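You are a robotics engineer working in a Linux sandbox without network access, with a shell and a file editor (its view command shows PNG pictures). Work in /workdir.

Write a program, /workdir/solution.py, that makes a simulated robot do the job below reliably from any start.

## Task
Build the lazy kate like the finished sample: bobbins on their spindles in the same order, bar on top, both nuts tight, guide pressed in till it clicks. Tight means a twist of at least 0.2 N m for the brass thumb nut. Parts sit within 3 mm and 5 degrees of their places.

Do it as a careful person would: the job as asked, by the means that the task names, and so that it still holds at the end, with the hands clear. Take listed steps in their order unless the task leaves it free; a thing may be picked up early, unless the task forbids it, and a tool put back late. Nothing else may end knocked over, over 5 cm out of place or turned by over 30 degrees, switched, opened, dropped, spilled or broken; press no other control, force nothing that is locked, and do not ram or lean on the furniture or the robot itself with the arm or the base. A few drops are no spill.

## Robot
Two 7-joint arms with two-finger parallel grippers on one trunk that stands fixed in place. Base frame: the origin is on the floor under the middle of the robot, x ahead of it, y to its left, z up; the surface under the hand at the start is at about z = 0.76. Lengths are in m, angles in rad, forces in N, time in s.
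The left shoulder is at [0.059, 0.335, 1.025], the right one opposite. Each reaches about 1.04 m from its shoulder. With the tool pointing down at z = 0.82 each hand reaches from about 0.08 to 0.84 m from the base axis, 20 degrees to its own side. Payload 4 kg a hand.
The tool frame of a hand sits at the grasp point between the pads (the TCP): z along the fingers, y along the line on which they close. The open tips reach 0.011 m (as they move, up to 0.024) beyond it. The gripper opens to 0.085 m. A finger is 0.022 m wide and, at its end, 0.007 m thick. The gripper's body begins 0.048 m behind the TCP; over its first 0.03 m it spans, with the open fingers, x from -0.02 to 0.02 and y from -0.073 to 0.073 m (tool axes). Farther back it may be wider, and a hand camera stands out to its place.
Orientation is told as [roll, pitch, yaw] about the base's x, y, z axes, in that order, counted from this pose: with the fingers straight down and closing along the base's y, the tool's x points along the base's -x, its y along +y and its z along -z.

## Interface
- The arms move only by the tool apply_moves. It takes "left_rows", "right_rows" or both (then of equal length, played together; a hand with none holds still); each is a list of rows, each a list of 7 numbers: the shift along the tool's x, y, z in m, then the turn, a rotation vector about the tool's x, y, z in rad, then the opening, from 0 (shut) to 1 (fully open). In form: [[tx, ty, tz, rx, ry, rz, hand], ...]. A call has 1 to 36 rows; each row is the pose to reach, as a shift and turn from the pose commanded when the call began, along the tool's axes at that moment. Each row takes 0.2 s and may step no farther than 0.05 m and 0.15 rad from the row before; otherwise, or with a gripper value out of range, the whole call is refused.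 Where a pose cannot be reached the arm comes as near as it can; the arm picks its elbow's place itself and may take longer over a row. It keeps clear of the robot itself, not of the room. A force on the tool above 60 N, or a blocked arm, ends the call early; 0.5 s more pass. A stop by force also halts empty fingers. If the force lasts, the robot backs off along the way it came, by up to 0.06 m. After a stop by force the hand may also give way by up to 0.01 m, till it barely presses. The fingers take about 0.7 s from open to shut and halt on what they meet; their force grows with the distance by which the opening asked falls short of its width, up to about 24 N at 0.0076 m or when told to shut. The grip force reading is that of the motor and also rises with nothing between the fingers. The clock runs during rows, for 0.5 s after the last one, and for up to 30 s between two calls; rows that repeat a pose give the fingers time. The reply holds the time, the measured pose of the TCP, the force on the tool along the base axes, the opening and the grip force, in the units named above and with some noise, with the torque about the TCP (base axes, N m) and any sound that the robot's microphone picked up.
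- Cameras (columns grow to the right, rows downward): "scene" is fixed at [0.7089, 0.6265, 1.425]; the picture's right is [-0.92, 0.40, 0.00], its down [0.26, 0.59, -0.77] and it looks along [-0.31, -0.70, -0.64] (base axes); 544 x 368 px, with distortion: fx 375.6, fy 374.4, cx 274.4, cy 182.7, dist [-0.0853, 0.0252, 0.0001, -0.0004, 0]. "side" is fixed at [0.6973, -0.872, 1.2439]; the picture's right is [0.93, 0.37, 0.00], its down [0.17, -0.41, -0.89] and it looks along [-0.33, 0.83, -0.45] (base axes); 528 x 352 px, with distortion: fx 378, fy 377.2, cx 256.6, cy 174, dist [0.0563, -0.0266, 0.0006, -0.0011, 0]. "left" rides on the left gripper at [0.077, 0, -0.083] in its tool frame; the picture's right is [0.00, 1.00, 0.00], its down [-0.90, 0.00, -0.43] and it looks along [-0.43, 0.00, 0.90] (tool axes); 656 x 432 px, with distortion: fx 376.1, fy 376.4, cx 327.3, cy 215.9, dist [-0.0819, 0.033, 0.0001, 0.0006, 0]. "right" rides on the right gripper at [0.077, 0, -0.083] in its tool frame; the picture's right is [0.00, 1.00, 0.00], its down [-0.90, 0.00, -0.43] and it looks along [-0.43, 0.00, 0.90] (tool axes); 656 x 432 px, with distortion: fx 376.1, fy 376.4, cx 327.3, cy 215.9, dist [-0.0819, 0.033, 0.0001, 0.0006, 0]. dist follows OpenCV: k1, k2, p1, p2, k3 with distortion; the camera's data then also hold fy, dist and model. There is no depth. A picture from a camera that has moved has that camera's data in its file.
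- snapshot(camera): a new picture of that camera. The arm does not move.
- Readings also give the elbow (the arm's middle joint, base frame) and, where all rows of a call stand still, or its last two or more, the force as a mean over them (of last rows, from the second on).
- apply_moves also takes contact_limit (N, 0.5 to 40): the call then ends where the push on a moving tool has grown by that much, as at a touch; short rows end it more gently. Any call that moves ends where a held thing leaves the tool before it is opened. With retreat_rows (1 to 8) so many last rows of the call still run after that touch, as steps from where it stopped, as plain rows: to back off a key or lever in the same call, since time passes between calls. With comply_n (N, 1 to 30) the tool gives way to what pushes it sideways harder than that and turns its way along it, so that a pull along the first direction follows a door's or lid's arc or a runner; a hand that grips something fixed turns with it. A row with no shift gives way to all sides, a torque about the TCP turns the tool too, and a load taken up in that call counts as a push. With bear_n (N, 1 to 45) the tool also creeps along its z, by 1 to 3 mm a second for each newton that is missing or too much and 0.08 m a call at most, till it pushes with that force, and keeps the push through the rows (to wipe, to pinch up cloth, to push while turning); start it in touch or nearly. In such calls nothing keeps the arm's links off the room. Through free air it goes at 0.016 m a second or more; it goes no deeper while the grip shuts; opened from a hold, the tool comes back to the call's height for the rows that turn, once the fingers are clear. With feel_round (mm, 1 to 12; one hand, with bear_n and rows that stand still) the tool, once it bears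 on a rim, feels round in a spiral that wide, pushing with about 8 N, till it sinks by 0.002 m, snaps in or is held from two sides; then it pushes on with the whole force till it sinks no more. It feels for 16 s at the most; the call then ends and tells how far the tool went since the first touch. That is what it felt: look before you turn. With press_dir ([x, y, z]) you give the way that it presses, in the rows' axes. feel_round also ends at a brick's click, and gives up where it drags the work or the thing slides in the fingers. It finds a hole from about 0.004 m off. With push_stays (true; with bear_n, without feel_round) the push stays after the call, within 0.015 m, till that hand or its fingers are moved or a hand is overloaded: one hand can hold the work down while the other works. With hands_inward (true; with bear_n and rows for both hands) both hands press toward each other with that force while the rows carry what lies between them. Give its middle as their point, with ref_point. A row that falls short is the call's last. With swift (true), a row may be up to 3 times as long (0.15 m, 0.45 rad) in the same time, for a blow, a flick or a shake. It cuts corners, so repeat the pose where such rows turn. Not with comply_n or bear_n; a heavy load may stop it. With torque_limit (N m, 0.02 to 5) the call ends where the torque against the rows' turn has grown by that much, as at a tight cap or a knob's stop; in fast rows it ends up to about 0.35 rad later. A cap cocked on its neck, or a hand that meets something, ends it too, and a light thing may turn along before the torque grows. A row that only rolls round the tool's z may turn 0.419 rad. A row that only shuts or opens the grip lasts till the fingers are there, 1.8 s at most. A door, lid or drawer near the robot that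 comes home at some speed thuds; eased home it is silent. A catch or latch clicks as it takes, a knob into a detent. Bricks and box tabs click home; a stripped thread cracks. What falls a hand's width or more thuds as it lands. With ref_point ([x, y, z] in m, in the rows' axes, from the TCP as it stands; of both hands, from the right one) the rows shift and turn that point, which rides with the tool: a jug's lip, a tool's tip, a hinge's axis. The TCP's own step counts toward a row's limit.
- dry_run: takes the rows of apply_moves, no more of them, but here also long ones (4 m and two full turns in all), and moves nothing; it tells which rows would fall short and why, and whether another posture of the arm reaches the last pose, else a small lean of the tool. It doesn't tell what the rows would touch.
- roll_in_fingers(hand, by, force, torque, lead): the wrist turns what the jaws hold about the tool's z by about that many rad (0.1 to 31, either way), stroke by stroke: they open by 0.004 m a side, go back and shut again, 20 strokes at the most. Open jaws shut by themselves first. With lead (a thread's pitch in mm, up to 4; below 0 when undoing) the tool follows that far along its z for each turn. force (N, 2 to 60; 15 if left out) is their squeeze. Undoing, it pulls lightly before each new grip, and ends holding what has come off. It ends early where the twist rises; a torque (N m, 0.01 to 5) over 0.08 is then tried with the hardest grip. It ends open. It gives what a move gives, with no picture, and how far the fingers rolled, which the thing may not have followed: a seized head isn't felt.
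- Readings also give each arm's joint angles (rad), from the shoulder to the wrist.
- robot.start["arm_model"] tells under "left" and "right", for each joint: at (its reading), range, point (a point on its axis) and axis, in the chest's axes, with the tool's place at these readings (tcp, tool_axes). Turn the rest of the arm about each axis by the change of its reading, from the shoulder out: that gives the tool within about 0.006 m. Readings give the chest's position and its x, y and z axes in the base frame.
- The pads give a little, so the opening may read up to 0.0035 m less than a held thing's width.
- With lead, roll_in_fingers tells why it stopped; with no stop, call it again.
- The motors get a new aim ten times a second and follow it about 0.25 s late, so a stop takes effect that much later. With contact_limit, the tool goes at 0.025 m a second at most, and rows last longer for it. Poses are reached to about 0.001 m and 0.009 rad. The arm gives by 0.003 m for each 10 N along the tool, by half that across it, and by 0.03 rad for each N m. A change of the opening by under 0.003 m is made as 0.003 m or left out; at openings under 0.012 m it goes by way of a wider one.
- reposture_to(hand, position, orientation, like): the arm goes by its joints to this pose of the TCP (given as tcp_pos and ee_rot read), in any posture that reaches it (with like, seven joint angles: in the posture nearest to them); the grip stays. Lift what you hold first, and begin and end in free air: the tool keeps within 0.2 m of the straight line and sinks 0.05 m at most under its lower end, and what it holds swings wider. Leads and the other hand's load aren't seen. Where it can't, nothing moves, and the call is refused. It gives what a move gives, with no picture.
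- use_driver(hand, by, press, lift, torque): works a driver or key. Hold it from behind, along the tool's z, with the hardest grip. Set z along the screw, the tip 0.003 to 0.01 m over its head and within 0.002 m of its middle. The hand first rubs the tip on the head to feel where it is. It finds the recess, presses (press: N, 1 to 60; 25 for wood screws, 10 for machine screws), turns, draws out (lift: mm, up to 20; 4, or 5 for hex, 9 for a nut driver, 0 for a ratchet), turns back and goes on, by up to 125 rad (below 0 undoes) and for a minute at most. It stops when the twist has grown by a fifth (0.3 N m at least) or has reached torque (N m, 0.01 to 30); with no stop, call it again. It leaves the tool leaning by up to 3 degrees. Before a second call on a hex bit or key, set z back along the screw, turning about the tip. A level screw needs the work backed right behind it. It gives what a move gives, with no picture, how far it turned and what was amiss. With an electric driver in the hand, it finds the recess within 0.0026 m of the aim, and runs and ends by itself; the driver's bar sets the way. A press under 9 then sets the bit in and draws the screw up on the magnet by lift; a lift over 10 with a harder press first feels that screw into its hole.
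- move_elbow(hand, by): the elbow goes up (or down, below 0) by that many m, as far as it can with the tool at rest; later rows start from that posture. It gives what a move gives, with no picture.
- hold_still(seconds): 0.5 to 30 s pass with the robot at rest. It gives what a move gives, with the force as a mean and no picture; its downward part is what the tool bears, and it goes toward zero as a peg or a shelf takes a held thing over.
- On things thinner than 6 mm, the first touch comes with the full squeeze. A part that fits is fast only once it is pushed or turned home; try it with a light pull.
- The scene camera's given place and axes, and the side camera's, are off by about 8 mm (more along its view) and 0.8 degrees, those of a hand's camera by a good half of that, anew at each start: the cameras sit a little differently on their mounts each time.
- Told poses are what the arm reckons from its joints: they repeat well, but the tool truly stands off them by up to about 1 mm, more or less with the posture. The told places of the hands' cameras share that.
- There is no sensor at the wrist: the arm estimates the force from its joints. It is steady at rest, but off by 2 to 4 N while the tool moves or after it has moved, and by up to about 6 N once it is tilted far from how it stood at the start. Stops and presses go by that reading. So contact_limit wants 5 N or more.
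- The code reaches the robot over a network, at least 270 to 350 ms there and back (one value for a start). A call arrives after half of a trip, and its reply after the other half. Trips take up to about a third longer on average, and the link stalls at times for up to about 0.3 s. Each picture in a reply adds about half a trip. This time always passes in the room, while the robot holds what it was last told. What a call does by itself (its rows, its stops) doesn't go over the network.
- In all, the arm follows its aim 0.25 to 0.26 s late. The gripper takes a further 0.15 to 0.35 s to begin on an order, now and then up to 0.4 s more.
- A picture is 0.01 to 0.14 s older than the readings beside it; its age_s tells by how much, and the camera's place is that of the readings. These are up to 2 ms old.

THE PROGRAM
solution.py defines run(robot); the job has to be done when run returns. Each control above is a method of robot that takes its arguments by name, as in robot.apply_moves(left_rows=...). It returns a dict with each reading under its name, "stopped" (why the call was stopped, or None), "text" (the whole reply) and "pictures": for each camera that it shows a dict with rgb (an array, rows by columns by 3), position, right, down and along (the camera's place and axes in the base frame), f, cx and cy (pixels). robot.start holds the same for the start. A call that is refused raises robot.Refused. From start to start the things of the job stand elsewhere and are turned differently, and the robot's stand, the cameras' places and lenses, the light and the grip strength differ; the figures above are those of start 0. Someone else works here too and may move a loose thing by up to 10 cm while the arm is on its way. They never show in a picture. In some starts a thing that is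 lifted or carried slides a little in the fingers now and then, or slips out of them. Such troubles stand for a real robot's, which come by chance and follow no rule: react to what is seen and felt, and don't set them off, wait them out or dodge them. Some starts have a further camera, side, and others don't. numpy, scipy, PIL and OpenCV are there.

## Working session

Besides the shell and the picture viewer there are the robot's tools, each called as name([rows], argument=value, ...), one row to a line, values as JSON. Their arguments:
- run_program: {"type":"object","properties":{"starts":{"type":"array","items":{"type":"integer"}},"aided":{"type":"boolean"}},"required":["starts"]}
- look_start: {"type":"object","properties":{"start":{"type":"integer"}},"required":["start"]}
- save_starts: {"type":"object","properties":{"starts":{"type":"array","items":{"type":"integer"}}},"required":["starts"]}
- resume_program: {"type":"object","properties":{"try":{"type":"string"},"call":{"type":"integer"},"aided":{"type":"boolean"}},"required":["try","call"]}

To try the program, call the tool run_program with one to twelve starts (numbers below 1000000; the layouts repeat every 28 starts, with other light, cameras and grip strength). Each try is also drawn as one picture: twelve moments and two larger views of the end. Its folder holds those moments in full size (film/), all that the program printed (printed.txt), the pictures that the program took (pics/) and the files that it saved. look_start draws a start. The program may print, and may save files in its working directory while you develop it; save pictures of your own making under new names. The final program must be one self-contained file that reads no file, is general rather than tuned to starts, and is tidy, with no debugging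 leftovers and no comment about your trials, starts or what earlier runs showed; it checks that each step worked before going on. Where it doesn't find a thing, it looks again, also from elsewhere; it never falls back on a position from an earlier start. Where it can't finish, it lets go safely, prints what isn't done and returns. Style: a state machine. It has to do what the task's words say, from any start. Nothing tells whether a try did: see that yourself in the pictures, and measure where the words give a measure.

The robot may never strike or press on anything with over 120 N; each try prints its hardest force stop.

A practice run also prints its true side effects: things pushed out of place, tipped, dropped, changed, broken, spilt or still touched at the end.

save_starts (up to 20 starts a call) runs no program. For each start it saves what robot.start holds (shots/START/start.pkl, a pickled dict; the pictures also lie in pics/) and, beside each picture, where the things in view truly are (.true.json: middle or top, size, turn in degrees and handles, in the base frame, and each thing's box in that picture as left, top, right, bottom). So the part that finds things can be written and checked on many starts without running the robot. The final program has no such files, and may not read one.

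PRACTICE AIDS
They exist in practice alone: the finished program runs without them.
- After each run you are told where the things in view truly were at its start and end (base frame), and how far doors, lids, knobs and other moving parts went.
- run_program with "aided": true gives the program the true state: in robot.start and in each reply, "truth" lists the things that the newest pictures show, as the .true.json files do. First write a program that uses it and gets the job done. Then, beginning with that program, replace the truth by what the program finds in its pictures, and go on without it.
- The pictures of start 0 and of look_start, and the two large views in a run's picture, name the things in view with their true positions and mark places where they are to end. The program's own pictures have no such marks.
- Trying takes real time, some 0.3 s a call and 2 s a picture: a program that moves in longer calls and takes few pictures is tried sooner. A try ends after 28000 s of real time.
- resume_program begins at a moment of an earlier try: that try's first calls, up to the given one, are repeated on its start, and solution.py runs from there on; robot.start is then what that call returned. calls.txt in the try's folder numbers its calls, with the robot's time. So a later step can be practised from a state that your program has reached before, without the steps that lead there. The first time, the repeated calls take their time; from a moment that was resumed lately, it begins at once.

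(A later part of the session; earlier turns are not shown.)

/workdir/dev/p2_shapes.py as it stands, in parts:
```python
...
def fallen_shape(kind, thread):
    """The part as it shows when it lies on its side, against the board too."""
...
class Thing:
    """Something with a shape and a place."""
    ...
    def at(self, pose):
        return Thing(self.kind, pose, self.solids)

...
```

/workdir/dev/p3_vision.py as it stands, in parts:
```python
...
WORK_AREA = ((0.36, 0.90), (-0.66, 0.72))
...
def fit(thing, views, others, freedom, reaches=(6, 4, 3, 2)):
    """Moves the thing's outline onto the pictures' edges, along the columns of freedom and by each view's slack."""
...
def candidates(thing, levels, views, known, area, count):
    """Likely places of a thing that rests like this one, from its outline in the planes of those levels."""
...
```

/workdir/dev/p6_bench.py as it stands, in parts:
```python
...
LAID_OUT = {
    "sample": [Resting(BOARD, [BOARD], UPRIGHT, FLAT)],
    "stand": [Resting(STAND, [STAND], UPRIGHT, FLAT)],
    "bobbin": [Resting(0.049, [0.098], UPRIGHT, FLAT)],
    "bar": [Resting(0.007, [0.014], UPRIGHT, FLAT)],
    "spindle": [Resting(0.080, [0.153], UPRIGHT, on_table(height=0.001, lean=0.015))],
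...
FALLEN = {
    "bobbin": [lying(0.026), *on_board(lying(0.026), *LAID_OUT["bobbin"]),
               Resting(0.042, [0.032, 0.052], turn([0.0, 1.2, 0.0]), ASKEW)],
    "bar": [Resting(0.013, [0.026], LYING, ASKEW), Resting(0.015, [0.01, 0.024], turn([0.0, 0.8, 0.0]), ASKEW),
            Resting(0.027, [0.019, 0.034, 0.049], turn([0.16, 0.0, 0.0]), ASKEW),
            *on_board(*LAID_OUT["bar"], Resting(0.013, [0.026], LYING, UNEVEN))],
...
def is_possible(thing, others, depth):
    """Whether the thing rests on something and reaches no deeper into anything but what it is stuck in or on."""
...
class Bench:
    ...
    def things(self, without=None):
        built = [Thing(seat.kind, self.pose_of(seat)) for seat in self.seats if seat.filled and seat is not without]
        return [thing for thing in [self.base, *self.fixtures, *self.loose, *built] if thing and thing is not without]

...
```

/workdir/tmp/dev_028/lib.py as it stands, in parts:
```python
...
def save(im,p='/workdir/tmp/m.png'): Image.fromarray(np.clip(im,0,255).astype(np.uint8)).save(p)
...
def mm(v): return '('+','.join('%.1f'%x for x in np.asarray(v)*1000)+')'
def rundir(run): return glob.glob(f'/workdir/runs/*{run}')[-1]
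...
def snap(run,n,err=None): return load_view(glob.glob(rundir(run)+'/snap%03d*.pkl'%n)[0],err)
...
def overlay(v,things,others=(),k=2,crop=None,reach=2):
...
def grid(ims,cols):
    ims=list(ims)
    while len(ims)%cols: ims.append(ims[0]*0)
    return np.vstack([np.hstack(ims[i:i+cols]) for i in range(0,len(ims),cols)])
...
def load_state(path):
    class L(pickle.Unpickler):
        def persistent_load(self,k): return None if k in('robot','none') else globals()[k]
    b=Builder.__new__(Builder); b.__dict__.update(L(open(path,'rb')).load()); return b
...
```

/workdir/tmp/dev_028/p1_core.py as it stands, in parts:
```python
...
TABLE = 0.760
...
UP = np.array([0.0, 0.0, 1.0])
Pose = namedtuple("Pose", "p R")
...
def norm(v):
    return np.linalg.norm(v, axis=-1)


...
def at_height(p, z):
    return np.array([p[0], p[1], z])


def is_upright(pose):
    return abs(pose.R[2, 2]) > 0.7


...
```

View /workdir/runs/037_start368/film.png

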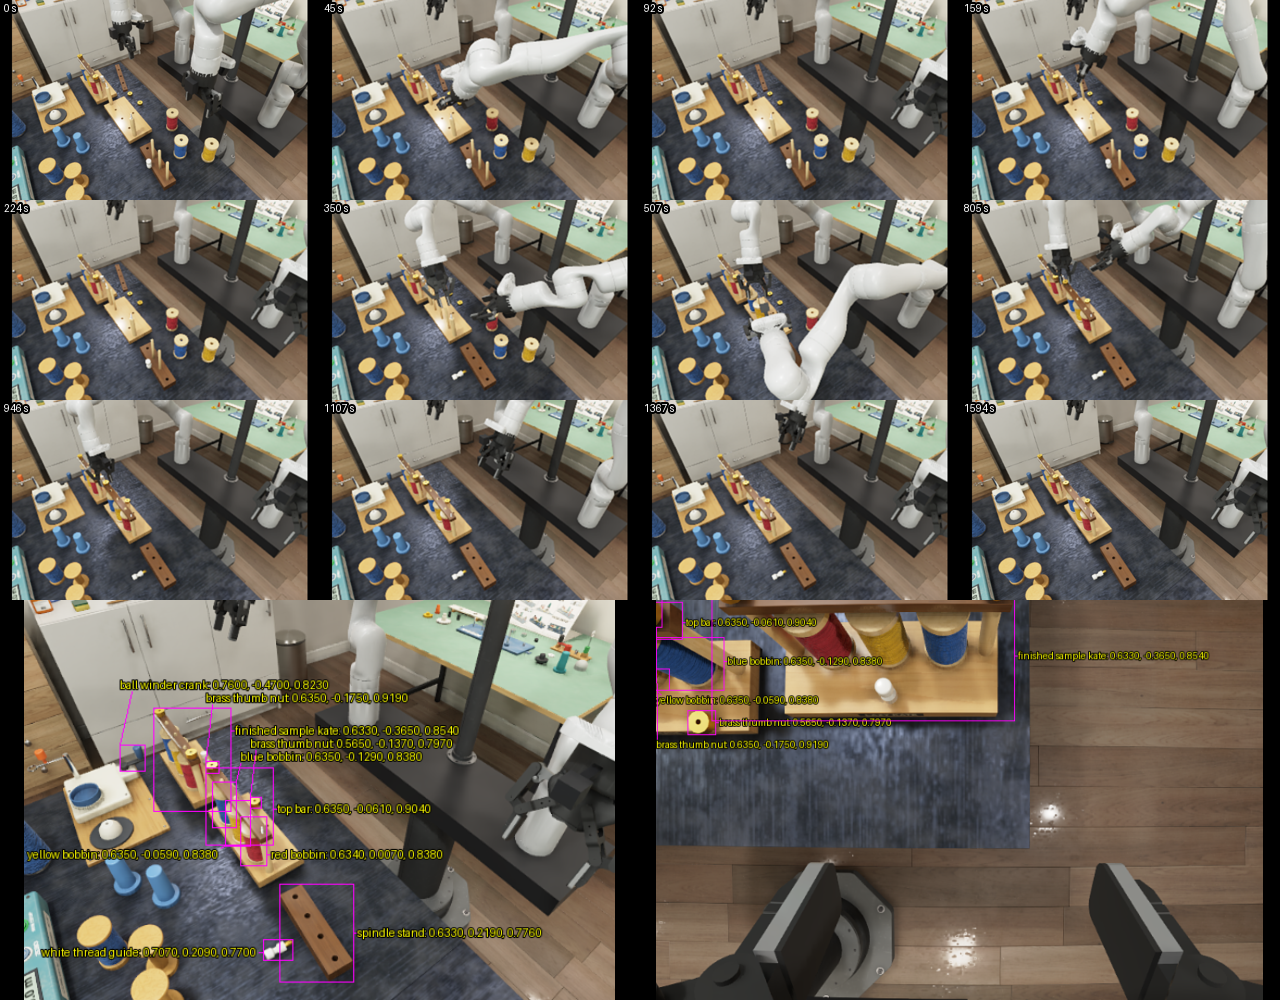

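```bash
cd /workdir; cat dev/lib.py; cat dev/z_log.py; cat tmp/h4.py; cat dev/lg.sh; ls runs/037_start368 | head -30
```

```text
import sys,glob,pickle,time,os; sys.path.insert(0,'/workdir')
from PIL import Image
for _f in sorted(glob.glob('/workdir/dev/p[1-7]_*.py')): exec(compile(open(_f).read(),_f,'exec'))
np.set_printoptions(precision=4,suppress=True,linewidth=200)
def save(im,p='/workdir/tmp/m.png'): Image.fromarray(np.clip(im,0,255).astype(np.uint8)).save(p)
def tool_pose(r,h): return Pose(np.array(r[h+'_tcp_pos']),Rotation.from_euler('xyz',r[h+'_ee_rot']).as_matrix()@np.diag([-1.,1,-1]))
def mm(v): return '('+','.join('%.1f'%x for x in np.asarray(v)*1000)+')'
def rundir(run): return glob.glob(f'/workdir/runs/*{run}')[-1]
def load_view(f,err=None):
    s=pickle.load(open(f,'rb')); h=s['cam']; r=s['read']
    v=View(s['pic'],s['err'] if err is None else err[h],Thing('gripper',tool_pose(r,h),gripper_shape(r[h+'_gripper_width']))); v.name=os.path.basename(f)[4:-4]; v.hand=h; v.truth=s['truth']; v.read=r
    v.things=[Thing(k,Pose(*p)) for k,p in s.get('things',[])]; v.arms=s.get('arms'); return v
def snap(run,n,err=None): return load_view(glob.glob(rundir(run)+'/snap%03d*.pkl'%n)[0],err)
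def load_run(run,upto=16):
    err={'left':np.zeros(6),'right':np.zeros(6)}; T=[]
    V=[load_view(f,err) for f in sorted(glob.glob(rundir(run)+'/snap*.pkl'))[:upto]]
    for v in V:
        for t in v.truth or []:
            if not any(o['name']==t['name'] and o['centre']==t['centre'] for o in T): T.append(t)
    return V,T,err
def hands_of(v):
    out={}
    for n,(p,w,held) in v.arms.items():
        out[n]=(Thing('gripper',Pose(*p),gripper_shape(w)), held and Thing(held[0],compose(Pose(*p),Pose(*held[1]))))
    return out
def overlay(v,things,others=(),k=2,crop=None,reach=2):
    im=cv2.resize(v.rgb,None,fx=k,fy=k,interpolation=cv2.INTER_CUBIC).clip(0,255).astype(np.uint8)
    for t in things:
        for m in match(t,[v],[x for x in [*things,*others] if x is not t],reach):
            uv=v.project(to_world(t.pose,m.outline.points)); ok=m.found&(norm(uv-m.edge)<1)
            for p,g in zip(uv,ok): cv2.circle(im,tuple(np.round(((p+.5)*k-.5)*16).astype(int)),18,(0,255,0) if g else (255,0,0),-1,cv2.LINE_AA,4)
    if crop is not None:
        c=v.project(crop[0])*k; w,h=crop[1]; im=cv2.getRectSubPix(im,(w,h),tuple(map(float,c)))
    return cv2.putText(im,v.name,(5,18),0,0.5,(0,255,0),1)
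def grid(ims,cols):
    ims=list(ims)
    while len(ims)%cols: ims.append(ims[0]*0)
    return np.vstack([np.hstack(ims[i:i+cols]) for i in range(0,len(ims),cols)])
RUNS=['013_start%d'%i for i in (113,114,116,117,119,120,122,124,126,128,130,139)]
def tru(T,name): return [np.array(t['centre']) for t in T if name in t['name']]
def load_state(path):
    class L(pickle.Unpickler):
        def persistent_load(self,k): return None if k in('robot','none') else globals()[k]
    b=Builder.__new__(Builder); b.__dict__.update(L(open(path,'rb')).load()); return b
def stock(s,n,run='027'):
    d=pickle.load(open(f'/workdir/runs/{run}_start{s}/stock{n:02d}.pkl','rb')); d['views']=[snap(f'{run}_start{s}',k) for k in d['snaps']]
    d['fixed']=[Thing(k,Pose(*p)) for k,p in d['fixed']]; return d
def best_view(views,c):
    ok=[v for v in views if v.contains(v.project(c),70) and v.uncovered[tuple(v.project(c)[::-1].astype(int))]] or views
    return min(ok,key=lambda v:norm((v.camera.p-c)[:2])+0.5*norm(v.camera.p-c))


# ================================================================ development logging (not in the final file)
import pickle, time, traceback
np.set_printoptions(precision=4, suppress=True, linewidth=220)
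DEV = dict(n=0, truth={}, b=None, t=0.0, calls=0)
LOGF = open('log.txt', 'w')


def log(*a):
    print('[%d %.0fs]' % (DEV['calls'], DEV['t']), *a, file=LOGF); LOGF.flush()


def mm(v):
    return '(' + ','.join('%.1f' % x for x in np.asarray(v) * 1000) + ')'


NAMES = dict(base='lazy kate base', sample='finished sample', stand='spindle stand', spindle='wooden spindle', bobbin='bobbin', bar='top bar', nut='thumb nut', guide='thread guide')


def true_of(kind, p, T=None):
    c = [t for t in (T if T is not None else DEV.get('last') or []) if NAMES[kind] in t['name']]
    return min(c, key=lambda t: norm(np.array(t['centre']) - p)) if c else None


def vs(thing, T=None):
    t = true_of(thing.kind, thing.pose.p, T)
    if not t: return 'no truth'
    p = thing.pose.p
    if thing.kind in ('base', 'sample'): p = at_height(to_world(thing.pose, [-0.0215, 0, 0]), t['centre'][2])
    if thing.kind == 'stand': p = p - 0.016 * UP
    return 'err%s tilt %s/%.1f' % (mm(p - t['centre']), t.get('tilt'), np.degrees(np.arccos(min(1, abs(thing.pose.R[2, 2])))))


class Spy:
    def __init__(self, robot): self._r = robot
    def __getattr__(self, name):
        f = getattr(self._r, name)
        if name in ('start', 'Refused'): return f
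        def call(**kw):
            out = f(**kw); DEV['calls'] += 1; DEV['t'] = out.get('t', DEV['t'])
            if name == 'snapshot':
                DEV['last'] = out.get('truth'); DEV['pic'] = out['pictures'][kw['camera']]
                DEV.setdefault('all', []).extend(out.get('truth') or [])
            elif name == 'dry_run':
                if 'fall short' in out['text']: log('   dry', out['text'][:5], out['text'].split('(', 1)[1][:90].replace(' (1 is at the shoulder)', ''))
            else:
                h = 'left' if 'left_rows' in kw or kw.get('hand') == 'left' else 'right'
                opts = {k: v for k, v in kw.items() if 'rows' not in k and k not in ('position', 'orientation', 'like', 'press_dir')}
                if out['stopped'] or out.get('heard') or 'out of reach' in out['text'] or name in ('move_elbow', 'reposture_to') and DEV['calls'] > 5 or 'bear_n' in kw or DEV.get('verbose'):
                    log('   call' if name == 'apply_moves' else '   ' + name, h, opts, 'p', out[h + '_tcp_pos'], 'F', out[h + '_contact_force'], 'M', out[h + '_moment'], 'w', out[h + '_gripper_width'], (str(out['stopped'])[:18] + str(out['stopped'])[28:60] if out['stopped'] else '') + '', out.get('heard') or '', 'SHORT ' + out['text'].split('as the arm can:')[-1][:90] if 'out of reach' in out['text'] else '', out[h + '_joint angles'] if 'out of reach' in out['text'] else '')
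            return out
        return call


_look = Arm.look
def look(self):
    v = _look(self); b = DEV['b']
    things = [(t.kind, tuple(t.pose)) for t in b.bench.things()]
    pickle.dump(dict(pic=dict(DEV['pic']), cam=self.name, truth=DEV['last'], read={k: x for k, x in self.reading.items() if k != 'pictures'}, err=self.mount_error.copy(), things=things,
                     arms={a.name: (tuple(a.pose), a.width, a.held and (a.held.kind, tuple(a.held.pose))) for a in b.arms}), open('snap%03d_%s_%s.pkl' % (DEV['n'], self.name, DEV['state']), 'wb'))
    v.n = DEV['n']; DEV['n'] += 1
    return v
Arm.look = look

_fit = fit
def fit(thing, views, others, freedom, reaches=(5, 3, 2)):
    r = _fit(thing, views, others, freedom, reaches)
    if DEV['state'] not in ('survey', 'find_base', 'calibrate') and not DEV.get('quiet') and (thing.kind != 'base' or r.share < 0.6 or r.points < 40 or norm(r.pose.p - thing.pose.p) > 0.003):
        log('   ' + DEV['state'], thing.kind, [v.n for v in views], 'share %.2f n%d' % (r.share, r.points), 'moved', mm(r.pose.p - thing.pose.p), vs(thing.at(r.pose), DEV.get('all', [])[::-1][:25]))
    return r

_fit_held = fit_held
def fit_held(part, tool, views, others):
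    DEV['quiet'] = True; r = _fit_held(part, tool, views, others); DEV['quiet'] = False
    log('   held', part.kind, [v.n for v in views], 'share %.2f n%d' % (r.share, r.points), 'moved', mm((r.pose.p - part.pose.p)), 'rot', (turn_of(r.pose.R @ part.pose.R.T) @ tool.R).round(3).tolist(), vs(part.at(r.pose)))
    return r

_calibrate = calibrate
def calibrate(e, base, views):
    r = _calibrate(e, base, views); log('   calib', len(views), 'share %.2f' % r.share, e, vs(base.at(r.pose), DEV.get('all', [])[::-1])); return r


class Dumper(pickle.Pickler):
    def persistent_id(self, o):
        if isinstance(o, Spy): return 'robot'
        if isinstance(o, type) and globals().get(o.__name__) is o and o.__module__ == __name__: return o.__name__
        if isinstance(o, Exception): return 'none'


def restore(b, path):
    class Loader(pickle.Unpickler):
        def persistent_load(self, k): return b.robot if k == 'robot' else None if k == 'none' else globals()[k]
    b.__dict__.update(Loader(open(path, 'rb')).load()); name = path.rsplit('/', 1)[1][10:-4]
    DEV['calls'] = int(path.rsplit('/', 1)[1][5:9]); b.get_ready = getattr(b, name)


def wrap_state(name):
    f = getattr(Builder, name)
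    def g(self):
        DEV['state'] = name; DEV['b'] = self; t0 = time.process_time()
        if name in ('choose', 'carry', 'line_up', 'recover', 'insert', 'reach_nut', 'press'):
            for a in self.arms: a.reading = {k: v for k, v in a.reading.items() if k != 'pictures'}
            Dumper(open('state%04d_%s.pkl' % (DEV['calls'], name), 'wb')).dump({k: v for k, v in self.__dict__.items() if not callable(v) or k == 'robot'})
        if name == 'survey' and not self.fresh_views: DEV['all'] = []
        if name not in ('release', 'choose', 'carry', 'line_up', 'check', 'pick', 'insert', 'turn_nut', 'try_nut'): log(name.upper(), self.seat.name)
        try:
            nxt = f(self)
        except (StepFailed, self.robot.Refused, ValueError) as e:
            if isinstance(e, ValueError): log(traceback.format_exc())
            log('!! FAILED', name, repr(e)[:200]); raise
        if name == 'survey':
            log('    stock', ' | '.join('%s %s' % (t.kind[:3], vs(t, DEV['all'][::-1])[3:].split(' ')[0] + ('' if is_upright(t.pose) else ' LYING')) for t in [self.bench.base] + self.bench.fixtures + self.bench.loose), [len(self.bench.parts_for(s)) for s in self.bench.seats[3:6]])
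        if name == 'choose' and nxt in (self.pick, self.drag):
            p = self.plan; log('   plan', self.seat.name, p.arm.name, ('%s %s to %s' % (p.purpose.upper(), p.part.kind, p.goal.p)) * (p.purpose != 'seat'), 'from', p.part.pose.p, 'tilt %.2f az %.2f roll %.2f -> %.2f %.2f' % (np.arcsin(p.grasp.R[2, 0]), bearing(p.grasp.R[:, 0]), p.grasp.R[2, 1], np.arctan2(p.goal.R[2, 0], -p.goal.R[2, 2]), bearing(np.cross(UP, p.goal.R[:, 1]))))
        if name == 'try_nut': log('   try_nut turned %.1f resisted %d ->' % (self.seat.turned, self.resisted), nxt.__name__, 'span', len(self.stroke), 'yaw', (true_of('nut', self.nut.pose.p) or {}).get('yaw'))
        if name == 'insert': log('   insert ->', nxt.__name__, 'left %.1f' % (1000 * (self.arm.pose.p[2] - self.plan.goal.p[2])))
        if time.process_time() - t0 > 12: log('   cpu %.0f' % (time.process_time() - t0))
        return nxt
    g.__name__ = name
    setattr(Builder, name, g)
for _n in STATES: wrap_state(_n)


def run(robot):
    DEV['state'] = ''
    try:
        b = Builder(Spy(robot)); DEV['b'] = b
        if 'prepare' in globals(): prepare(b)
        b.run()
        log('END', [s.name for s in b.bench.seats if not (s.filled and s.fast)])
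    except Exception:
        log(traceback.format_exc())
    print('.' * 10)
exec(open('/workdir/dev/lib.py').read())
# the two search stages on every first sighting of a fallen part
if not os.path.exists('tmp/cases2.pkl'):
    cases=[]
    for d_ in sorted(glob.glob('runs/027_start*')+glob.glob('runs/035_start*')):
        run,s=d_[5:8],int(d_.split('start')[1]); seen=[]
        for f in sorted(glob.glob(d_+'/stock*.pkl')):
            d=pickle.load(open(f,'rb')); n=int(f[-6:-4])
            for k,t in d['truth']:
                c=np.array(t['centre'])
                odd=t['tilt']>10 and not (k=='bar' and t['tilt']>170) or (k in('nut','bar') and c[2]>0.78) or (k=='bobbin' and c[2]>0.83)
                if odd and 0.7<c[2]<0.9 and not any(norm(c-o)<0.01 for o in seen) and not (k=='spindle' and t['tilt']<10): cases.append((run,s,n,k,t))
                seen.append(c)
    pickle.dump(cases,open('tmp/cases2.pkl','wb'))
cases=pickle.load(open('tmp/cases2.pkl','rb')); sel=sys.argv[2:]
cs=[c for c in cases if not sel or c[3] in sel or '%d/%d'%c[1:3] in sel]
for run,s,n,k,t in cs[int(sys.argv[1])::2]:
    d=stock(s,n,run); c=np.array(t['centre']); views=d['views']; t0=time.process_time()
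    others=[np.array(o['centre']) for kk,o in d['truth'] if o is not t and o['centre']!=t['centre']]
    known=[x for x in d['fixed'] if abs(x.pose.p[1])<2]+[Thing(kk,Pose(*p)) for kk,p in d['loose'] if any(norm(p[0]-o)<0.01 for o in others)]
    base=known[0]; area=(base.pose.p[0]+np.array([-0.27,0.2]),WORK_AREA[1])
    thread=d['threads'][['blue','yellow','red'].index(t['name'].split()[0])] if k=='bobbin' else None
    if k=='bobbin' and thread is None: continue
    if k=='bobbin': thread=200*unit(thread)
    found=search(k,LAID_OUT[k],1,views,known,area); stage=1
    if not found: found=search(k,LAID_OUT[k]+FALLEN[k],1,views,known,area,(),(),thread,2); stage=2
    def tell(f):
        tilt=np.degrees(np.arccos(f.pose.R[2,2])); e=abs(tilt-t['tilt'])
        if k not in('nut','guide'): e=min(e,abs(180-tilt-t['tilt']))
        return ('ok' if norm(f.pose.p-c)<0.005 and e<15 else 'WRONG')+' %s %d'%(mm(f.pose.p-c),tilt)
    print('%d/%d %s t%d z%.3f: stage %d'%(s,n,k[:3],t['tilt'],c[2]-TABLE,stage),tell(found[0]) if found else 'NONE','%.0fs'%(time.process_time()-t0),flush=True)
#!/bin/bash
# lg.sh run from-pattern [lines]
f=$(ls -d /workdir/runs/*$1 | tail -1)/log.txt
grep -m1 -A${3:-40} -e "$2" $f | sed -e 's/the force on the tool changed//; s/ tilt 0\/0\.[0-9]//; s/  */ /g; s/stopped in row/row/; s/ M \[[^]]*\]//' | cut -c1-${4:-190}
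calls.txt
film
film.png
log.txt
pics
printed.txt
snap000_right_find_base.pkl
snap001_left_find_base.pkl
snap002_left_calibrate.pkl
snap003_left_calibrate.pkl
snap004_left_calibrate.pkl
snap005_left_calibrate.pkl
snap006_right_calibrate.pkl
snap007_right_calibrate.pkl
snap008_right_calibrate.pkl
snap009_right_calibrate.pkl
snap010_right_survey.pkl
snap011_right_survey.pkl
snap012_right_survey.pkl
snap013_right_survey.pkl
snap014_left_survey.pkl
snap015_left_survey.pkl
snap016_left_survey.pkl
snap017_left_survey.pkl
snap018_left_pick.pkl
snap019_left_line_up.pkl
snap020_right_line_up.pkl
snap021_right_line_up.pkl
snap022_left_check.pkl
snap023_right_check.pkl
```

```bash
cd /workdir; dev/lg.sh 037_start368 'plan right nut' 50 260; ls runs/037_start368 | grep -v snap0[0-7] | tr '\n' ' '
```

```text
[310 649s] plan right nut right from [ 0.5077 -0.1124 0.7678] tilt 0.35 az 0.26 roll 0.00 -> 0.35 0.24
[313 656s] pick nut [64] share 0.90 n147 moved (0.4,-0.8,0.2) no truth
[319 668s] call right {} p [0.5651, -0.1426, 0.8997] F [0.5, 0.3, -2.3] w 0.0 row 13 d): the held thing left the tool 
[319 668s] !! FAILED carry StepFailed('the nut slipped out of the fingers')
[319 668s] RECOVER right nut
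[323 676s] SURVEY right nut
[350 721s] reposture_to right {'hand': 'right'} p [0.44, -0.4504, 1.1005] F [1.4, 0.7, -1.7] w 0.0848 
[362 733s] stock bas truth | sam truth | sta truth | nut truth | gui truth LYING [0, 0, 0]
[362 733s] cpu 42
[365 768s] plan right nut right from [ 0.5152 -0.2038 0.7679] tilt 0.35 az 1.05 roll 0.00 -> 0.35 0.25
[368 775s] pick nut [77] share 0.89 n148 moved (0.2,-0.6,0.1) no truth
[383 801s] held nut [78, 79, 80] share 0.85 n186 moved (-0.9,0.1,-0.2) rot [0.002, 0.004, 0.001] no truth
[386 805s] call right {'contact_limit': 7} p [0.6332, -0.1769, 0.9469] F [1.1, 0.7, 1.1] w 0.0268 row 5 (): 
[386 805s] insert -> release left 0.7
[390 809s] check base [82] share 0.59 n186 moved (0.2,-0.1,0.7) no truth
[390 809s] check base [82] share 0.60 n186 moved (0.2,-0.1,0.7) no truth
[390 809s] check nut [81, 82] share 0.99 n234 moved (-0.0,0.1,1.2) no truth
[390 809s] REACH_NUT right nut
[395 824s] reposture_to left {'hand': 'left'} p [0.4397, 0.4501, 1.1005] F [-1.5, -0.7, -0.1] w 0.0853 
[398 829s] reach_nut nut [83] share 0.98 n131 moved (0.0,0.5,0.3) no truth
[459 1032s] call right {'torque_limit': 0.2} p [0.6324, -0.1754, 0.9389] F [1.0, -0.4, -0.8] w 0.0265 row 2 (): the torque grew by the amount 
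[460 1034s] try_nut turned 39.2 resisted 1 -> turn_nut span 21 yaw None
[467 1047s] call right {'torque_limit': 0.2} p [0.6321, -0.1755, 0.9387] F [1.9, 0.3, -1.7] w 0.0265 row 3 (): the torque grew by the amount 
[469 1051s] try_nut turned 40.4 resisted 2 -> choose span 21 yaw None
[471 1056s] !! FAILED choose StepFailed('the part was not found')
[471 1056s] RECOVER left nut
[473 1058s] SURVEY left nut
[511 1107s] stock bas truth | sam truth | sta truth | gui truth LYING [0, 0, 0]
[511 1107s] cpu 27
[513 1138s] !! FAILED choose StepFailed('the part was not found')
[513 1138s] RECOVER left nut
[515 1140s] SURVEY left nut
[553 1189s] stock bas truth | sam truth | sta truth | gui truth LYING | nut truth LYING [0, 0, 0]
[553 1189s] cpu 22
[556 1216s] plan left nut right DRAG nut to [ 0.75 -0.2241 0.7983] from [ 0.7844 -0.2181 0.7596] tilt 0.35 az -0.79 roll 0.00 -> 0.35 -0.79
[556 1216s] DRAG left nut
[560 1235s] call right {'bear_n': 6} p [0.7936, -0.2121, 0.7982] F [-1.5, -0.5, 5.9] w 0.0 
[561 1242s] call right {'bear_n': 6} p [0.7515, -0.2225, 0.792] F [2.4, 0.9, 4.7] w 0.0 
[562 1244s] SURVEY left nut
[589 1297s] reposture_to right {'hand': 'right'} p [0.4401, -0.4496, 1.1003] F [0.9, 0.0, -1.2] w 0.0853 
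[601 1310s] stock bas truth | sam truth | sta truth | gui truth LYING [0, 0, 0]
[601 1310s] cpu 23
[603 1337s] !! FAILED choose StepFailed('the part was not found')
[603 1337s] RECOVER left nut
[605 1340s] SURVEY left nut
[643 1388s] stock bas truth | sam truth | sta truth | gui truth LYING [0, 0, 0]
[643 1388s] cpu 23
[645 1415s] !! FAILED choose StepFailed('the part was not found')
[645 1415s] RECOVER left nut
[647 1418s] SURVEY left nut
[685 1467s] stock bas truth | sam truth | sta truth | gui truth LYING [0, 0, 0]
calls.txt film film.png log.txt pics printed.txt snap080_left_line_up.pkl snap081_right_check.pkl snap082_left_check.pkl snap083_right_reach_nut.pkl snap084_right_survey.pkl snap085_right_survey.pkl snap086_right_survey.pkl snap087_right_survey.pkl snap088_right_survey.pkl snap089_right_survey.pkl snap090_right_survey.pkl snap091_right_survey.pkl snap092_left_survey.pkl snap093_left_survey.pkl snap094_left_survey.pkl snap095_left_survey.pkl snap096_right_survey.pkl snap097_right_survey.pkl snap098_right_survey.pkl snap099_right_survey.pkl snap100_right_survey.pkl snap101_right_survey.pkl snap102_right_survey.pkl snap103_right_survey.pkl snap104_left_survey.pkl snap105_left_survey.pkl snap106_left_survey.pkl snap107_left_survey.pkl snap108_right_survey.pkl snap109_right_survey.pkl snap110_right_survey.pkl snap111_right_survey.pkl snap112_right_survey.pkl snap113_right_survey.pkl snap114_right_survey.pkl snap115_right_survey.pkl snap116_left_survey.pkl snap117_left_survey.pkl snap118_left_survey.pkl snap119_left_survey.pkl snap120_right_survey.pkl snap121_right_survey.pkl snap122_right_survey.pkl snap123_right_survey.pkl snap124_right_survey.pkl snap125_right_survey.pkl snap126_right_survey.pkl snap127_right_survey.pkl snap128_left_survey.pkl snap129_left_survey.pkl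 snap130_left_survey.pkl snap131_left_survey.pkl snap132_right_survey.pkl snap133_right_survey.pkl snap134_right_survey.pkl snap135_right_survey.pkl snap136_right_survey.pkl snap137_right_survey.pkl snap138_right_survey.pkl snap139_right_survey.pkl snap140_left_survey.pkl snap141_left_survey.pkl snap142_left_survey.pkl snap143_left_survey.pkl snap144_right_survey.pkl snap145_right_survey.pkl snap146_right_survey.pkl snap147_right_survey.pkl snap148_right_survey.pkl snap149_right_survey.pkl snap150_right_survey.pkl snap151_right_survey.pkl snap152_left_survey.pkl snap153_left_survey.pkl snap154_left_survey.pkl snap155_left_survey.pkl solution.py state0064_choose.pkl state0074_carry.pkl state0077_line_up.pkl state0088_insert.pkl state0107_choose.pkl state0118_carry.pkl state0120_line_up.pkl state0132_insert.pkl state0137_choose.pkl state0150_carry.pkl state0152_line_up.pkl state0164_insert.pkl state0169_choose.pkl state0183_carry.pkl state0186_line_up.pkl state0198_insert.pkl state0203_choose.pkl state0218_carry.pkl state0221_line_up.pkl state0233_insert.pkl state0238_choose.pkl state0253_carry.pkl state0255_line_up.pkl state0267_insert.pkl state0272_choose.pkl state0284_carry.pkl state0287_line_up.pkl state0300_insert.pkl state0305_choose.pkl state0317_carry.pkl state0319_recover.pkl state0362_choose.pkl state0374_carry.pkl state0376_line_up.pkl state0385_insert.pkl state0390_choose.pkl state0390_reach_nut.pkl state0469_choose.pkl state0471_recover.pkl state0511_choose.pkl state0513_recover.pkl state0553_choose.pkl state0601_choose.pkl state0603_recover.pkl state0643_choose.pkl state0645_recover.pkl state0685_choose.pkl state0687_recover.pkl state0728_choose.pkl state0731_recover.pkl 
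```

```bash
cd /workdir; dev/lg.sh 037_start360 'plan thread guide' 60 240; echo; dev/lg.sh 037_start362 'plan right spindle' 110 220
```

```text
[632 1555s] plan thread guide right from [0.4818 0.2378 0.7826] tilt 0.50 az 1.05 roll 0.00 -> 0.93 0.21
[635 1565s] pick guide [90] share 0.00 n87 moved (0.0,0.0,0.0) no truth
[635 1565s] !! FAILED pick StepFailed('the part is not where it was')
[635 1565s] RECOVER thread guide
[639 1577s] SURVEY thread guide
[677 1630s] stock bas truth | sam truth | sta truth | gui truth LYING [0, 0, 0]
[677 1630s] cpu 27
[680 1662s] plan thread guide left from [0.9158 0.5866 0.7783] tilt -0.69 az -1.96 roll -0.15 -> 0.14 -0.09
[683 1672s] pick guide [103] share 0.19 n43 moved (-1.5,1.4,0.0) no truth
[683 1672s] !! FAILED pick StepFailed('the part is not where it was')
[683 1672s] RECOVER thread guide
[687 1683s] SURVEY thread guide
[727 1739s] stock bas truth | sam truth | sta truth | gui truth [0, 0, 0]
[727 1739s] cpu 25
[730 1768s] plan thread guide right from [ 0.5179 -0.4952 0.7794] tilt 0.50 az 0.52 roll 0.00 -> 0.76 0.49
[733 1774s] pick guide [116] share 0.00 n69 moved (0.0,0.0,0.0) no truth
[733 1774s] !! FAILED pick StepFailed('the part is not where it was')
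[733 1774s] RECOVER thread guide
[737 1782s] SURVEY thread guide
[764 1826s] reposture_to right {'hand': 'right'} p [0.4399, -0.4502, 1.0996] F [1.1, 2.1, 2.4] w 0.0853 
[776 1840s] stock bas truth | sam truth | sta truth [0, 0, 0]
[776 1840s] cpu 23
[778 1867s] !! FAILED choose StepFailed('the part was not found')
[778 1867s] RECOVER thread guide
[780 1870s] SURVEY thread guide
[818 1922s] stock bas truth | sam truth | sta truth [0, 0, 0]
[818 1922s] cpu 26
[821 1956s] reposture_to left {'hand': 'left'} p [0.4399, 0.4505, 1.1001] F [-0.5, 0.1, -0.1] w 0.0853 
[821 1956s] !! FAILED choose StepFailed('the part was not found')
[821 1956s] RECOVER thread guide
[823 1958s] SURVEY thread guide
[861 2011s] stock bas truth | sam truth | sta truth | gui truth [0, 0, 0]
[861 2011s] cpu 21
[864 2037s] plan thread guide left from [0.7618 0.1595 0.7863] tilt 0.62 az -0.79 roll 0.00 -> 0.61 -0.37
[867 2047s] pick guide [153] share 0.93 n59 moved (-0.9,-0.3,0.0) no truth
[882 2078s] held guide [154, 155, 156] share 0.79 n96 moved (1.5,-0.3,1.9) rot [-0.003, -0.009, -0.002] no truth
[885 2084s] insert -> press left 1.5
[885 2084s] PRESS thread guide
[886 2088s] call left {'bear_n': 30} p [0.6725, -0.0086, 0.8146] F [-10.8, 7.3, 28.7] w 0.0187 snap 
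[887 2091s] call left {'bear_n': 2} p [0.6728, -0.0088, 0.8147] F [1.6, 0.2, 2.0] w 0.0187 
[890 2096s] check base [157] share 0.52 n121 moved (-0.3,0.2,0.3) no truth
[890 2096s] check base [157] share 0.52 n121 moved (-0.3,0.2,0.3) no truth
[891 2096s] check guide [157, 158] share 1.00 n52 moved (-1.1,-0.0,-1.0) no truth
[891 2096s] FINISH thread guide
[894 2108s] reposture_to left {'hand': 'left'} p [0.4399, 0.4499, 1.0999] F [-2.4, 0.5, -0.1] w 0.0309 
[897 2116s] reposture_to right {'hand': 'right'} p [0.4399, -0.45, 1.1003] F [2.4, 0.9, 2.1] w 0.0853 
[897 2116s] END []

[67 130s] plan right spindle left from [0.6914 0.3785 0.8405] tilt 0.50 az -0.26 roll 0.00 -> 0.50 -0.53
[70 137s] pick spindle [18] share 1.00 n59 moved (-0.0,0.0,0.0) no truth
[80 160s] call left {} p [0.7336, -0.027, 0.9586] F [-0.1, -0.3, 0.7] w 0.0 row 4 (: the held thing left the tool; 
[80 160s] !! FAILED carry StepFailed('the spindle slipped out of the fingers')
[80 160s] RECOVER right spindle
[85 172s] reposture_to left {'hand': 'left'} p [0.4401, 0.45, 1.0999] F [2.0, -1.4, 0.5] w 0.012 
[85 172s] SURVEY right spindle
[125 227s] stock bas truth | sam truth | sta truth | bob truth | bob truth | bob truth | bar truth | spi truth | spi truth | nut truth | nut truth | gui truth | spi truth LYING [1, 1, 1]
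[125 227s] cpu 46
[128 262s] plan right spindle left from [0.7043 0.3302 0.8408] tilt 0.50 az -0.26 roll 0.00 -> 0.50 -0.53
[131 269s] pick spindle [31] share 1.00 n59 moved (0.2,-0.3,-0.0) no truth
[144 297s] held spindle [33, 34] share 0.99 n116 moved (-0.3,-0.4,1.9) rot [0.002, -0.0, 0.001] no truth
[147 302s] insert -> release left 0.6
[151 306s] check spindle [35, 36] share 0.97 n76 moved (-0.2,-0.1,-0.7) no truth
[156 327s] reposture_to right {'hand': 'right'} p [0.4401, -0.4502, 1.1] F [0.4, -1.4, -2.1] w 0.0851 
[157 327s] plan middle spindle left from [0.7178 0.2817 0.8404] tilt 0.50 az 0.00 roll 0.00 -> 0.50 -0.53
[160 333s] pick spindle [37] share 1.00 n59 moved (-0.4,-0.6,-0.0) no truth
[169 351s] call left {} p [0.7152, 0.0866, 0.9387] F [4.1, 0.7, 0.2] w 0.0 row 21 ): the held thing left the tool; 
[169 351s] !! FAILED carry StepFailed('the spindle slipped out of the fingers')
[169 351s] RECOVER middle spindle
[173 359s] SURVEY middle spindle
[213 416s] stock bas truth | sam truth | sta truth | bob truth | bob truth | bob truth | bar truth | nut truth | nut truth | gui truth | spi truth LYING | spi truth LYING [1, 1, 1]
[213 416s] cpu 34
[216 450s] plan middle spindle left from [0.9101 0.056 0.7658] tilt 0.90 az -0.86 roll 0.00 -> -0.64 1.83
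[219 461s] pick spindle [50] share 0.74 n74 moved (-2.2,-0.3,0.2) no truth
[228 476s] call left {} p [0.8725, 0.0967, 0.8657] F [0.6, -0.1, -0.4] w 0.0 row 6 (: the held thing left the tool; thud 
[228 476s] !! FAILED carry StepFailed('the spindle slipped out of the fingers')
[228 476s] RECOVER middle spindle
[232 485s] SURVEY middle spindle
[272 540s] stock bas truth | sam truth | sta truth | bob truth | bob truth | bob truth | bar truth | nut truth | nut truth | gui truth | spi truth LYING | spi truth LYING [1, 1, 1]
[272 540s] cpu 37
[275 578s] reposture_to left {'hand': 'left'} p [0.4399, 0.45, 1.1004] F [0.7, 0.3, -1.6] w 0.0851 
[276 578s] plan middle spindle left from [0.8974 0.0706 0.7648] tilt 0.90 az -0.87 roll 0.00 -> -0.64 1.83
[279 589s] pick spindle [63] share 0.84 n75 moved (-1.3,-0.9,-0.3) no truth
[296 627s] held spindle [65, 66] share 0.18 n114 moved (-2.6,2.6,15.0) rot [0.011, 0.066, -0.007] no truth
[297 627s] dry right row 15: the arm would meet the other arm; short by 0.008 m and 0.035 rad; no clear posture
[300 631s] held spindle [65, 66, 67] share 0.20 n174 moved (6.8,0.5,-3.1) rot [-0.043, -0.146, 0.021] no truth
[303 637s] insert -> release left 0.4
[304 638s] call left {} p [0.7309, 0.0589, 0.9008] F [-0.4, -0.6, 1.8] w 0.0224 thud 
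[307 641s] check spindle [68, 69] share 0.00 n49 moved (0.0,0.0,0.0) no truth
[310 659s] reposture_to right {'hand': 'right'} p [0.4407, -0.4501, 1.0998] F [0.4, -1.4, -1.4] w 0.0851 
[322 676s] check spindle [70, 71, 72, 73] share 0.21 n149 moved (-0.0,-4.6,1.5) no truth
[322 676s] !! FAILED check StepFailed('the part does not sit in its place')
[322 676s] RECOVER middle spindle
[327 687s] reposture_to left {'hand': 'left'} p [0.4402, 0.4503, 1.0999] F [0.6, -0.8, 0.8] w 0.0851 
[327 687s] SURVEY middle spindle
[367 742s] stock bas truth | sam truth | sta truth | bob truth | bob truth | bob truth | bar truth | nut truth | nut truth | gui truth | spi truth LYING | spi truth LYING [1, 1, 1]
[367 742s] cpu 35
[370 777s] plan middle spindle left LAY spindle to [0.6844 0.4596 0.7829] from [0.7818 0.11 0.789 ] tilt 0.59 az -0.39 roll -0.18 -> 1.01 -1.31
[373 793s] pick spindle [86] share 0.89 n36 moved (-2.8,-0.2,0.0) no truth
[380 806s] SET_DOWN middle spindle
[386 824s] SURVEY middle spindle
[426 879s] stock bas truth | sam truth | sta truth | bob truth | bob truth | bob truth | bar truth | nut truth | nut truth | gui truth | spi truth LYING | spi truth LYING [1, 1, 1]
[426 879s] cpu 48
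[429 918s] reposture_to left {'hand': 'left'} p [0.4401, 0.4505, 1.1003] F [1.1, -0.5, -0.2] w 0.0851 
[430 918s] plan middle spindle left from [0.6783 0.4898 0.7655] tilt -0.50 az 1.82 roll 0.00 -> 1.10 -0.28
[433 930s] pick spindle [99] share 0.84 n63 moved (0.5,-3.7,0.1) no truth
[447 960s] held spindle [101, 102] share 0.95 n106 moved (0.1,-0.2,4.9) rot [0.0, 0.028, 0.001] no truth
[453 969s] call left {'contact_limit': 7} p [0.7168, 0.0442, 0.9188] F [1.8, -0.7, 0.7] w 0.0101 row 4 (: 
[454 974s] call left {'bear_n': 10, 'feel_round': 4} p [0.717, 0.0418, 0.9077] F [-0.2, -2.2, 0.9] w 0.0095 row 15 ): it sank and bears again, or i 
[455 977s] insert -> line_up left 64.8
[462 985s] held spindle [104, 105] share 0.91 n107 moved (-6.8,1.6,-0.3) rot [0.002, -0.162, 0.008] no truth
[473 1004s] held spindle [107, 108] share 0.95 n108 moved (-0.2,-0.5,1.5) rot [-0.002, -0.003, -0.004] no truth
[479 1014s] call left {'contact_limit': 7} p [0.7159, 0.0461, 0.9047] F [1.8, -2.4, -0.3] w 0.0095 row 5 (: 
[480 1031s] call left {'bear_n': 10, 'feel_round': 4} p [0.7147, 0.0458, 0.9027] F [-0.4, -2.2, 6.0] w 0.0101 
[481 1034s] !! FAILED insert StepFailed('the part does not go on')
[481 1034s] RECOVER middle spindle
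[482 1035s] FIND_AGAIN middle spindle
[502 1080s] reposture_to right {'hand': 'right'} p [0.4404, -0.4496, 1.1004] F [-0.7, -1.8, 0.4] w 0.0851 
[512 1102s] held spindle [114, 115] share 0.92 n103 moved (-3.1,1.4,2.4) rot [0.002, -0.03, 0.005] no truth
[518 1112s] insert -> release left 0.5
[522 1115s] check spindle [116, 117] share 0.93 n76 moved (0.5,-0.5,1.3) no truth
[525 1126s] reposture_to left {'hand': 'left'} p [0.4402, 0.4499, 1.0994] F [0.2, -0.8, 0.9] w 0.0224 
[527 1132s] !! FAILED choose StepFailed('the part cannot be reached')
[527 1132s] RECOVER left spindle
[529 1140s] SURVEY left spindle
[569 1195s] stock bas truth | sam truth | sta truth | bob truth | bob truth | bob truth | bar truth | nut truth | nut truth | gui truth | spi truth LYING [1, 1, 1]
[569 1195s] cpu 27
[572 1226s] plan left spindle left from [0.7415 0.0514 0.7949] tilt 0.30 az -1.07 roll 0.00 -> -1.25 -2.61
[575 1235s] pick spindle [130] share 0.79 n70 moved (-0.7,-1.4,-1.1) no truth
[583 1254s] line_up base [131] share 0.71 n197 moved (-3.0,-0.9,-0.4) no truth
[584 1254s] dry right row 15: the arm would meet the other arm; short by 0.02 m and 0.017 rad; no clear posture 
[588 1260s] dry right row 15: the arm would meet the other arm; short by 0.019 m and 0.087 rad; no clear posture
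[589 1260s] dry right row 17: the arm would meet the other arm; short by 0.006 m and 0.035 rad; no clear posture
[592 1266s] held spindle [132, 133] share 0.90 n31 moved (-0.7,2.2,-2.5) rot [-0.008, 0.005, 0.019] no truth
[598 1275s] call left {'contact_limit': 7} p [0.7152, 0.0933, 0.8847] F [2.5, -2.5, -0.4] w 0.0095 row 6 (: 
[599 1292s] call left {'bear_n': 10, 'feel_round': 4} p [0.7148, 0.094, 0.8827] F [0.3, -5.1, 5.1] w 0.0101 
[600 1294s] call left {'contact_limit': 7} p [0.7143, 0.0943, 0.8826] F [0.3, -4.3, -1.9] w 0.0101 row 3 (: 
[600 1294s] insert -> release left 12.7
[601 1296s] call left {} p [0.7133, 0.0934, 0.882] F [-0.4, -4.0, -2.3] w 0.0216 thud 
[604 1298s] check spindle [134, 135] share 0.14 n87 moved (0.3,-0.1,-0.6) no truth
[607 1310s] reposture_to right {'hand': 'right'} p [0.4397, -0.4492, 1.1002] F [-0.2, -2.2, -0.3] w 0.0851 
[619 1330s] check spindle [136, 137, 138, 139] share 0.25 n123 moved (-0.9,0.1,2.2) no truth
[619 1330s] !! FAILED check StepFailed('the part does not sit in its place')
[619 1330s] RECOVER left spindle
[624 1341s] reposture_to left {'hand': 'left'} p [0.4403, 0.4502, 1.1003] F [1.7, 0.0, 0.2] w 0.0851 
[624 1341s] SURVEY left spindle
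[664 1396s] stock bas truth | sam truth | sta truth | bob truth | bob truth | bob truth | bar truth | nut truth | nut truth | gui truth [1, 1, 1]
[664 1396s] cpu 27
[666 1427s] !! FAILED choose StepFailed('the part was not found')
[666 1427s] RECOVER left spindle
[668 1430s] SURVEY left spindle
[708 1485s] stock bas truth | sam truth | sta truth | bob truth | bob truth | bob truth | bar truth | nut truth | nut truth | gui truth | spi truth LYING [1, 1, 1]
[708 1485s] cpu 21
[711 1510s] plan left spindle left from [0.767 0.1871 0.7876] tilt 0.00 az -1.91 roll -0.19 -> 1.23 0.50
[714 1522s] pick spindle [164] share 0.53 n25 moved (-0.6,1.3,-0.0) no truth
[722 1550s] move_elbow left {'hand': 'left', 'by': 0.2} p [0.7197, 0.0985, 0.9144] F [1.9, -2.9, -1.8] w 0.0101 SHORT row 1
right_tcp_pos: [0.4409, -0.4501, 1.1012]
right_ee_rot: [0.005, 0.447, -3.14]
right_ [0.857, 0.976, 0.204, 1.485, 1.485, 0.965, -2.391]
[727 1555s] dry right row 15: the arm would meet the other arm; short by 0.014 m and 0.07 rad; no clear posture 
```

```bash
cd /workdir; cat > tmp/i1.py <<'E'
exec(open('/workdir/dev/lib.py').read())
run='037_start368'
b=load_state(rundir(run)+'/state0511_choose.pkl'); views=[snap(run,n) for n in range(84,96)]
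known=b.bench.things(); c=np.array([0.565,-0.137,0.797])
area=(b.bench.base.pose.p[0]+np.array([-0.27,0.2]),WORK_AREA[1])
ims=[]
for resting in LAID_OUT['nut']+FALLEN['nut']:
    pose=Pose((TABLE+resting.height)*UP,resting.axes); model=Thing('nut',pose,None if is_upright(pose) else fallen_shape('nut',None))
    poses=candidates(model,np.add(resting.outline_heights,TABLE),views,known,area,50)
    d=[norm((p.p-c)[:2]) for p in poses]; k=int(np.argmin(d))
    ok=[is_possible(model.at(p),known,0.009) for p in poses]
    st=model.at(Pose(at_height(c,pose.p[2]),pose.R)); r=fit(st,views,known,resting.freedom)
    print('%.3f'%resting.height,resting.axes[2,2].round(),len(poses),'rank',k,sum(ok[:k]),'d %.3f'%d[k],ok[k],'| at truth: share %.2f wit %d n %d'%(r.share,r.witnesses,r.points),mm(r.pose.p-c),is_possible(st.at(r.pose),known,0.004))
    if resting.height>0.03 and is_upright(pose): ims+=[overlay(v,[st.at(r.pose)],known,5,(c,(240,240))) for v in views[:8]]
save(grid(ims,4))
E
python tmp/i1.py
```

```text
0.008 1.0 50 rank 39 34 d 0.008 False | at truth: share 0.65 wit 4 n 83 (2.2,-1.3,-29.3) False
0.008 -1.0 50 rank 31 27 d 0.009 False | at truth: share 0.76 wit 5 n 70 (3.6,1.5,-29.6) False
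0.013 0.0 50 rank 20 17 d 0.055 True | at truth: share 0.00 wit 0 n 0 (0.0,0.0,-23.7) False
0.037 1.0 50 rank 18 2 d 0.025 True | at truth: share 0.95 wit 10 n 866 (-1.1,1.8,0.3) True
0.037 -1.0 50 rank 18 2 d 0.025 True | at truth: share 0.76 wit 10 n 1029 (-1.0,1.6,2.0) True
0.043 0.0 50 rank 47 9 d 0.008 True | at truth: share 0.69 wit 7 n 376 (-2.6,2.2,4.8) True
```

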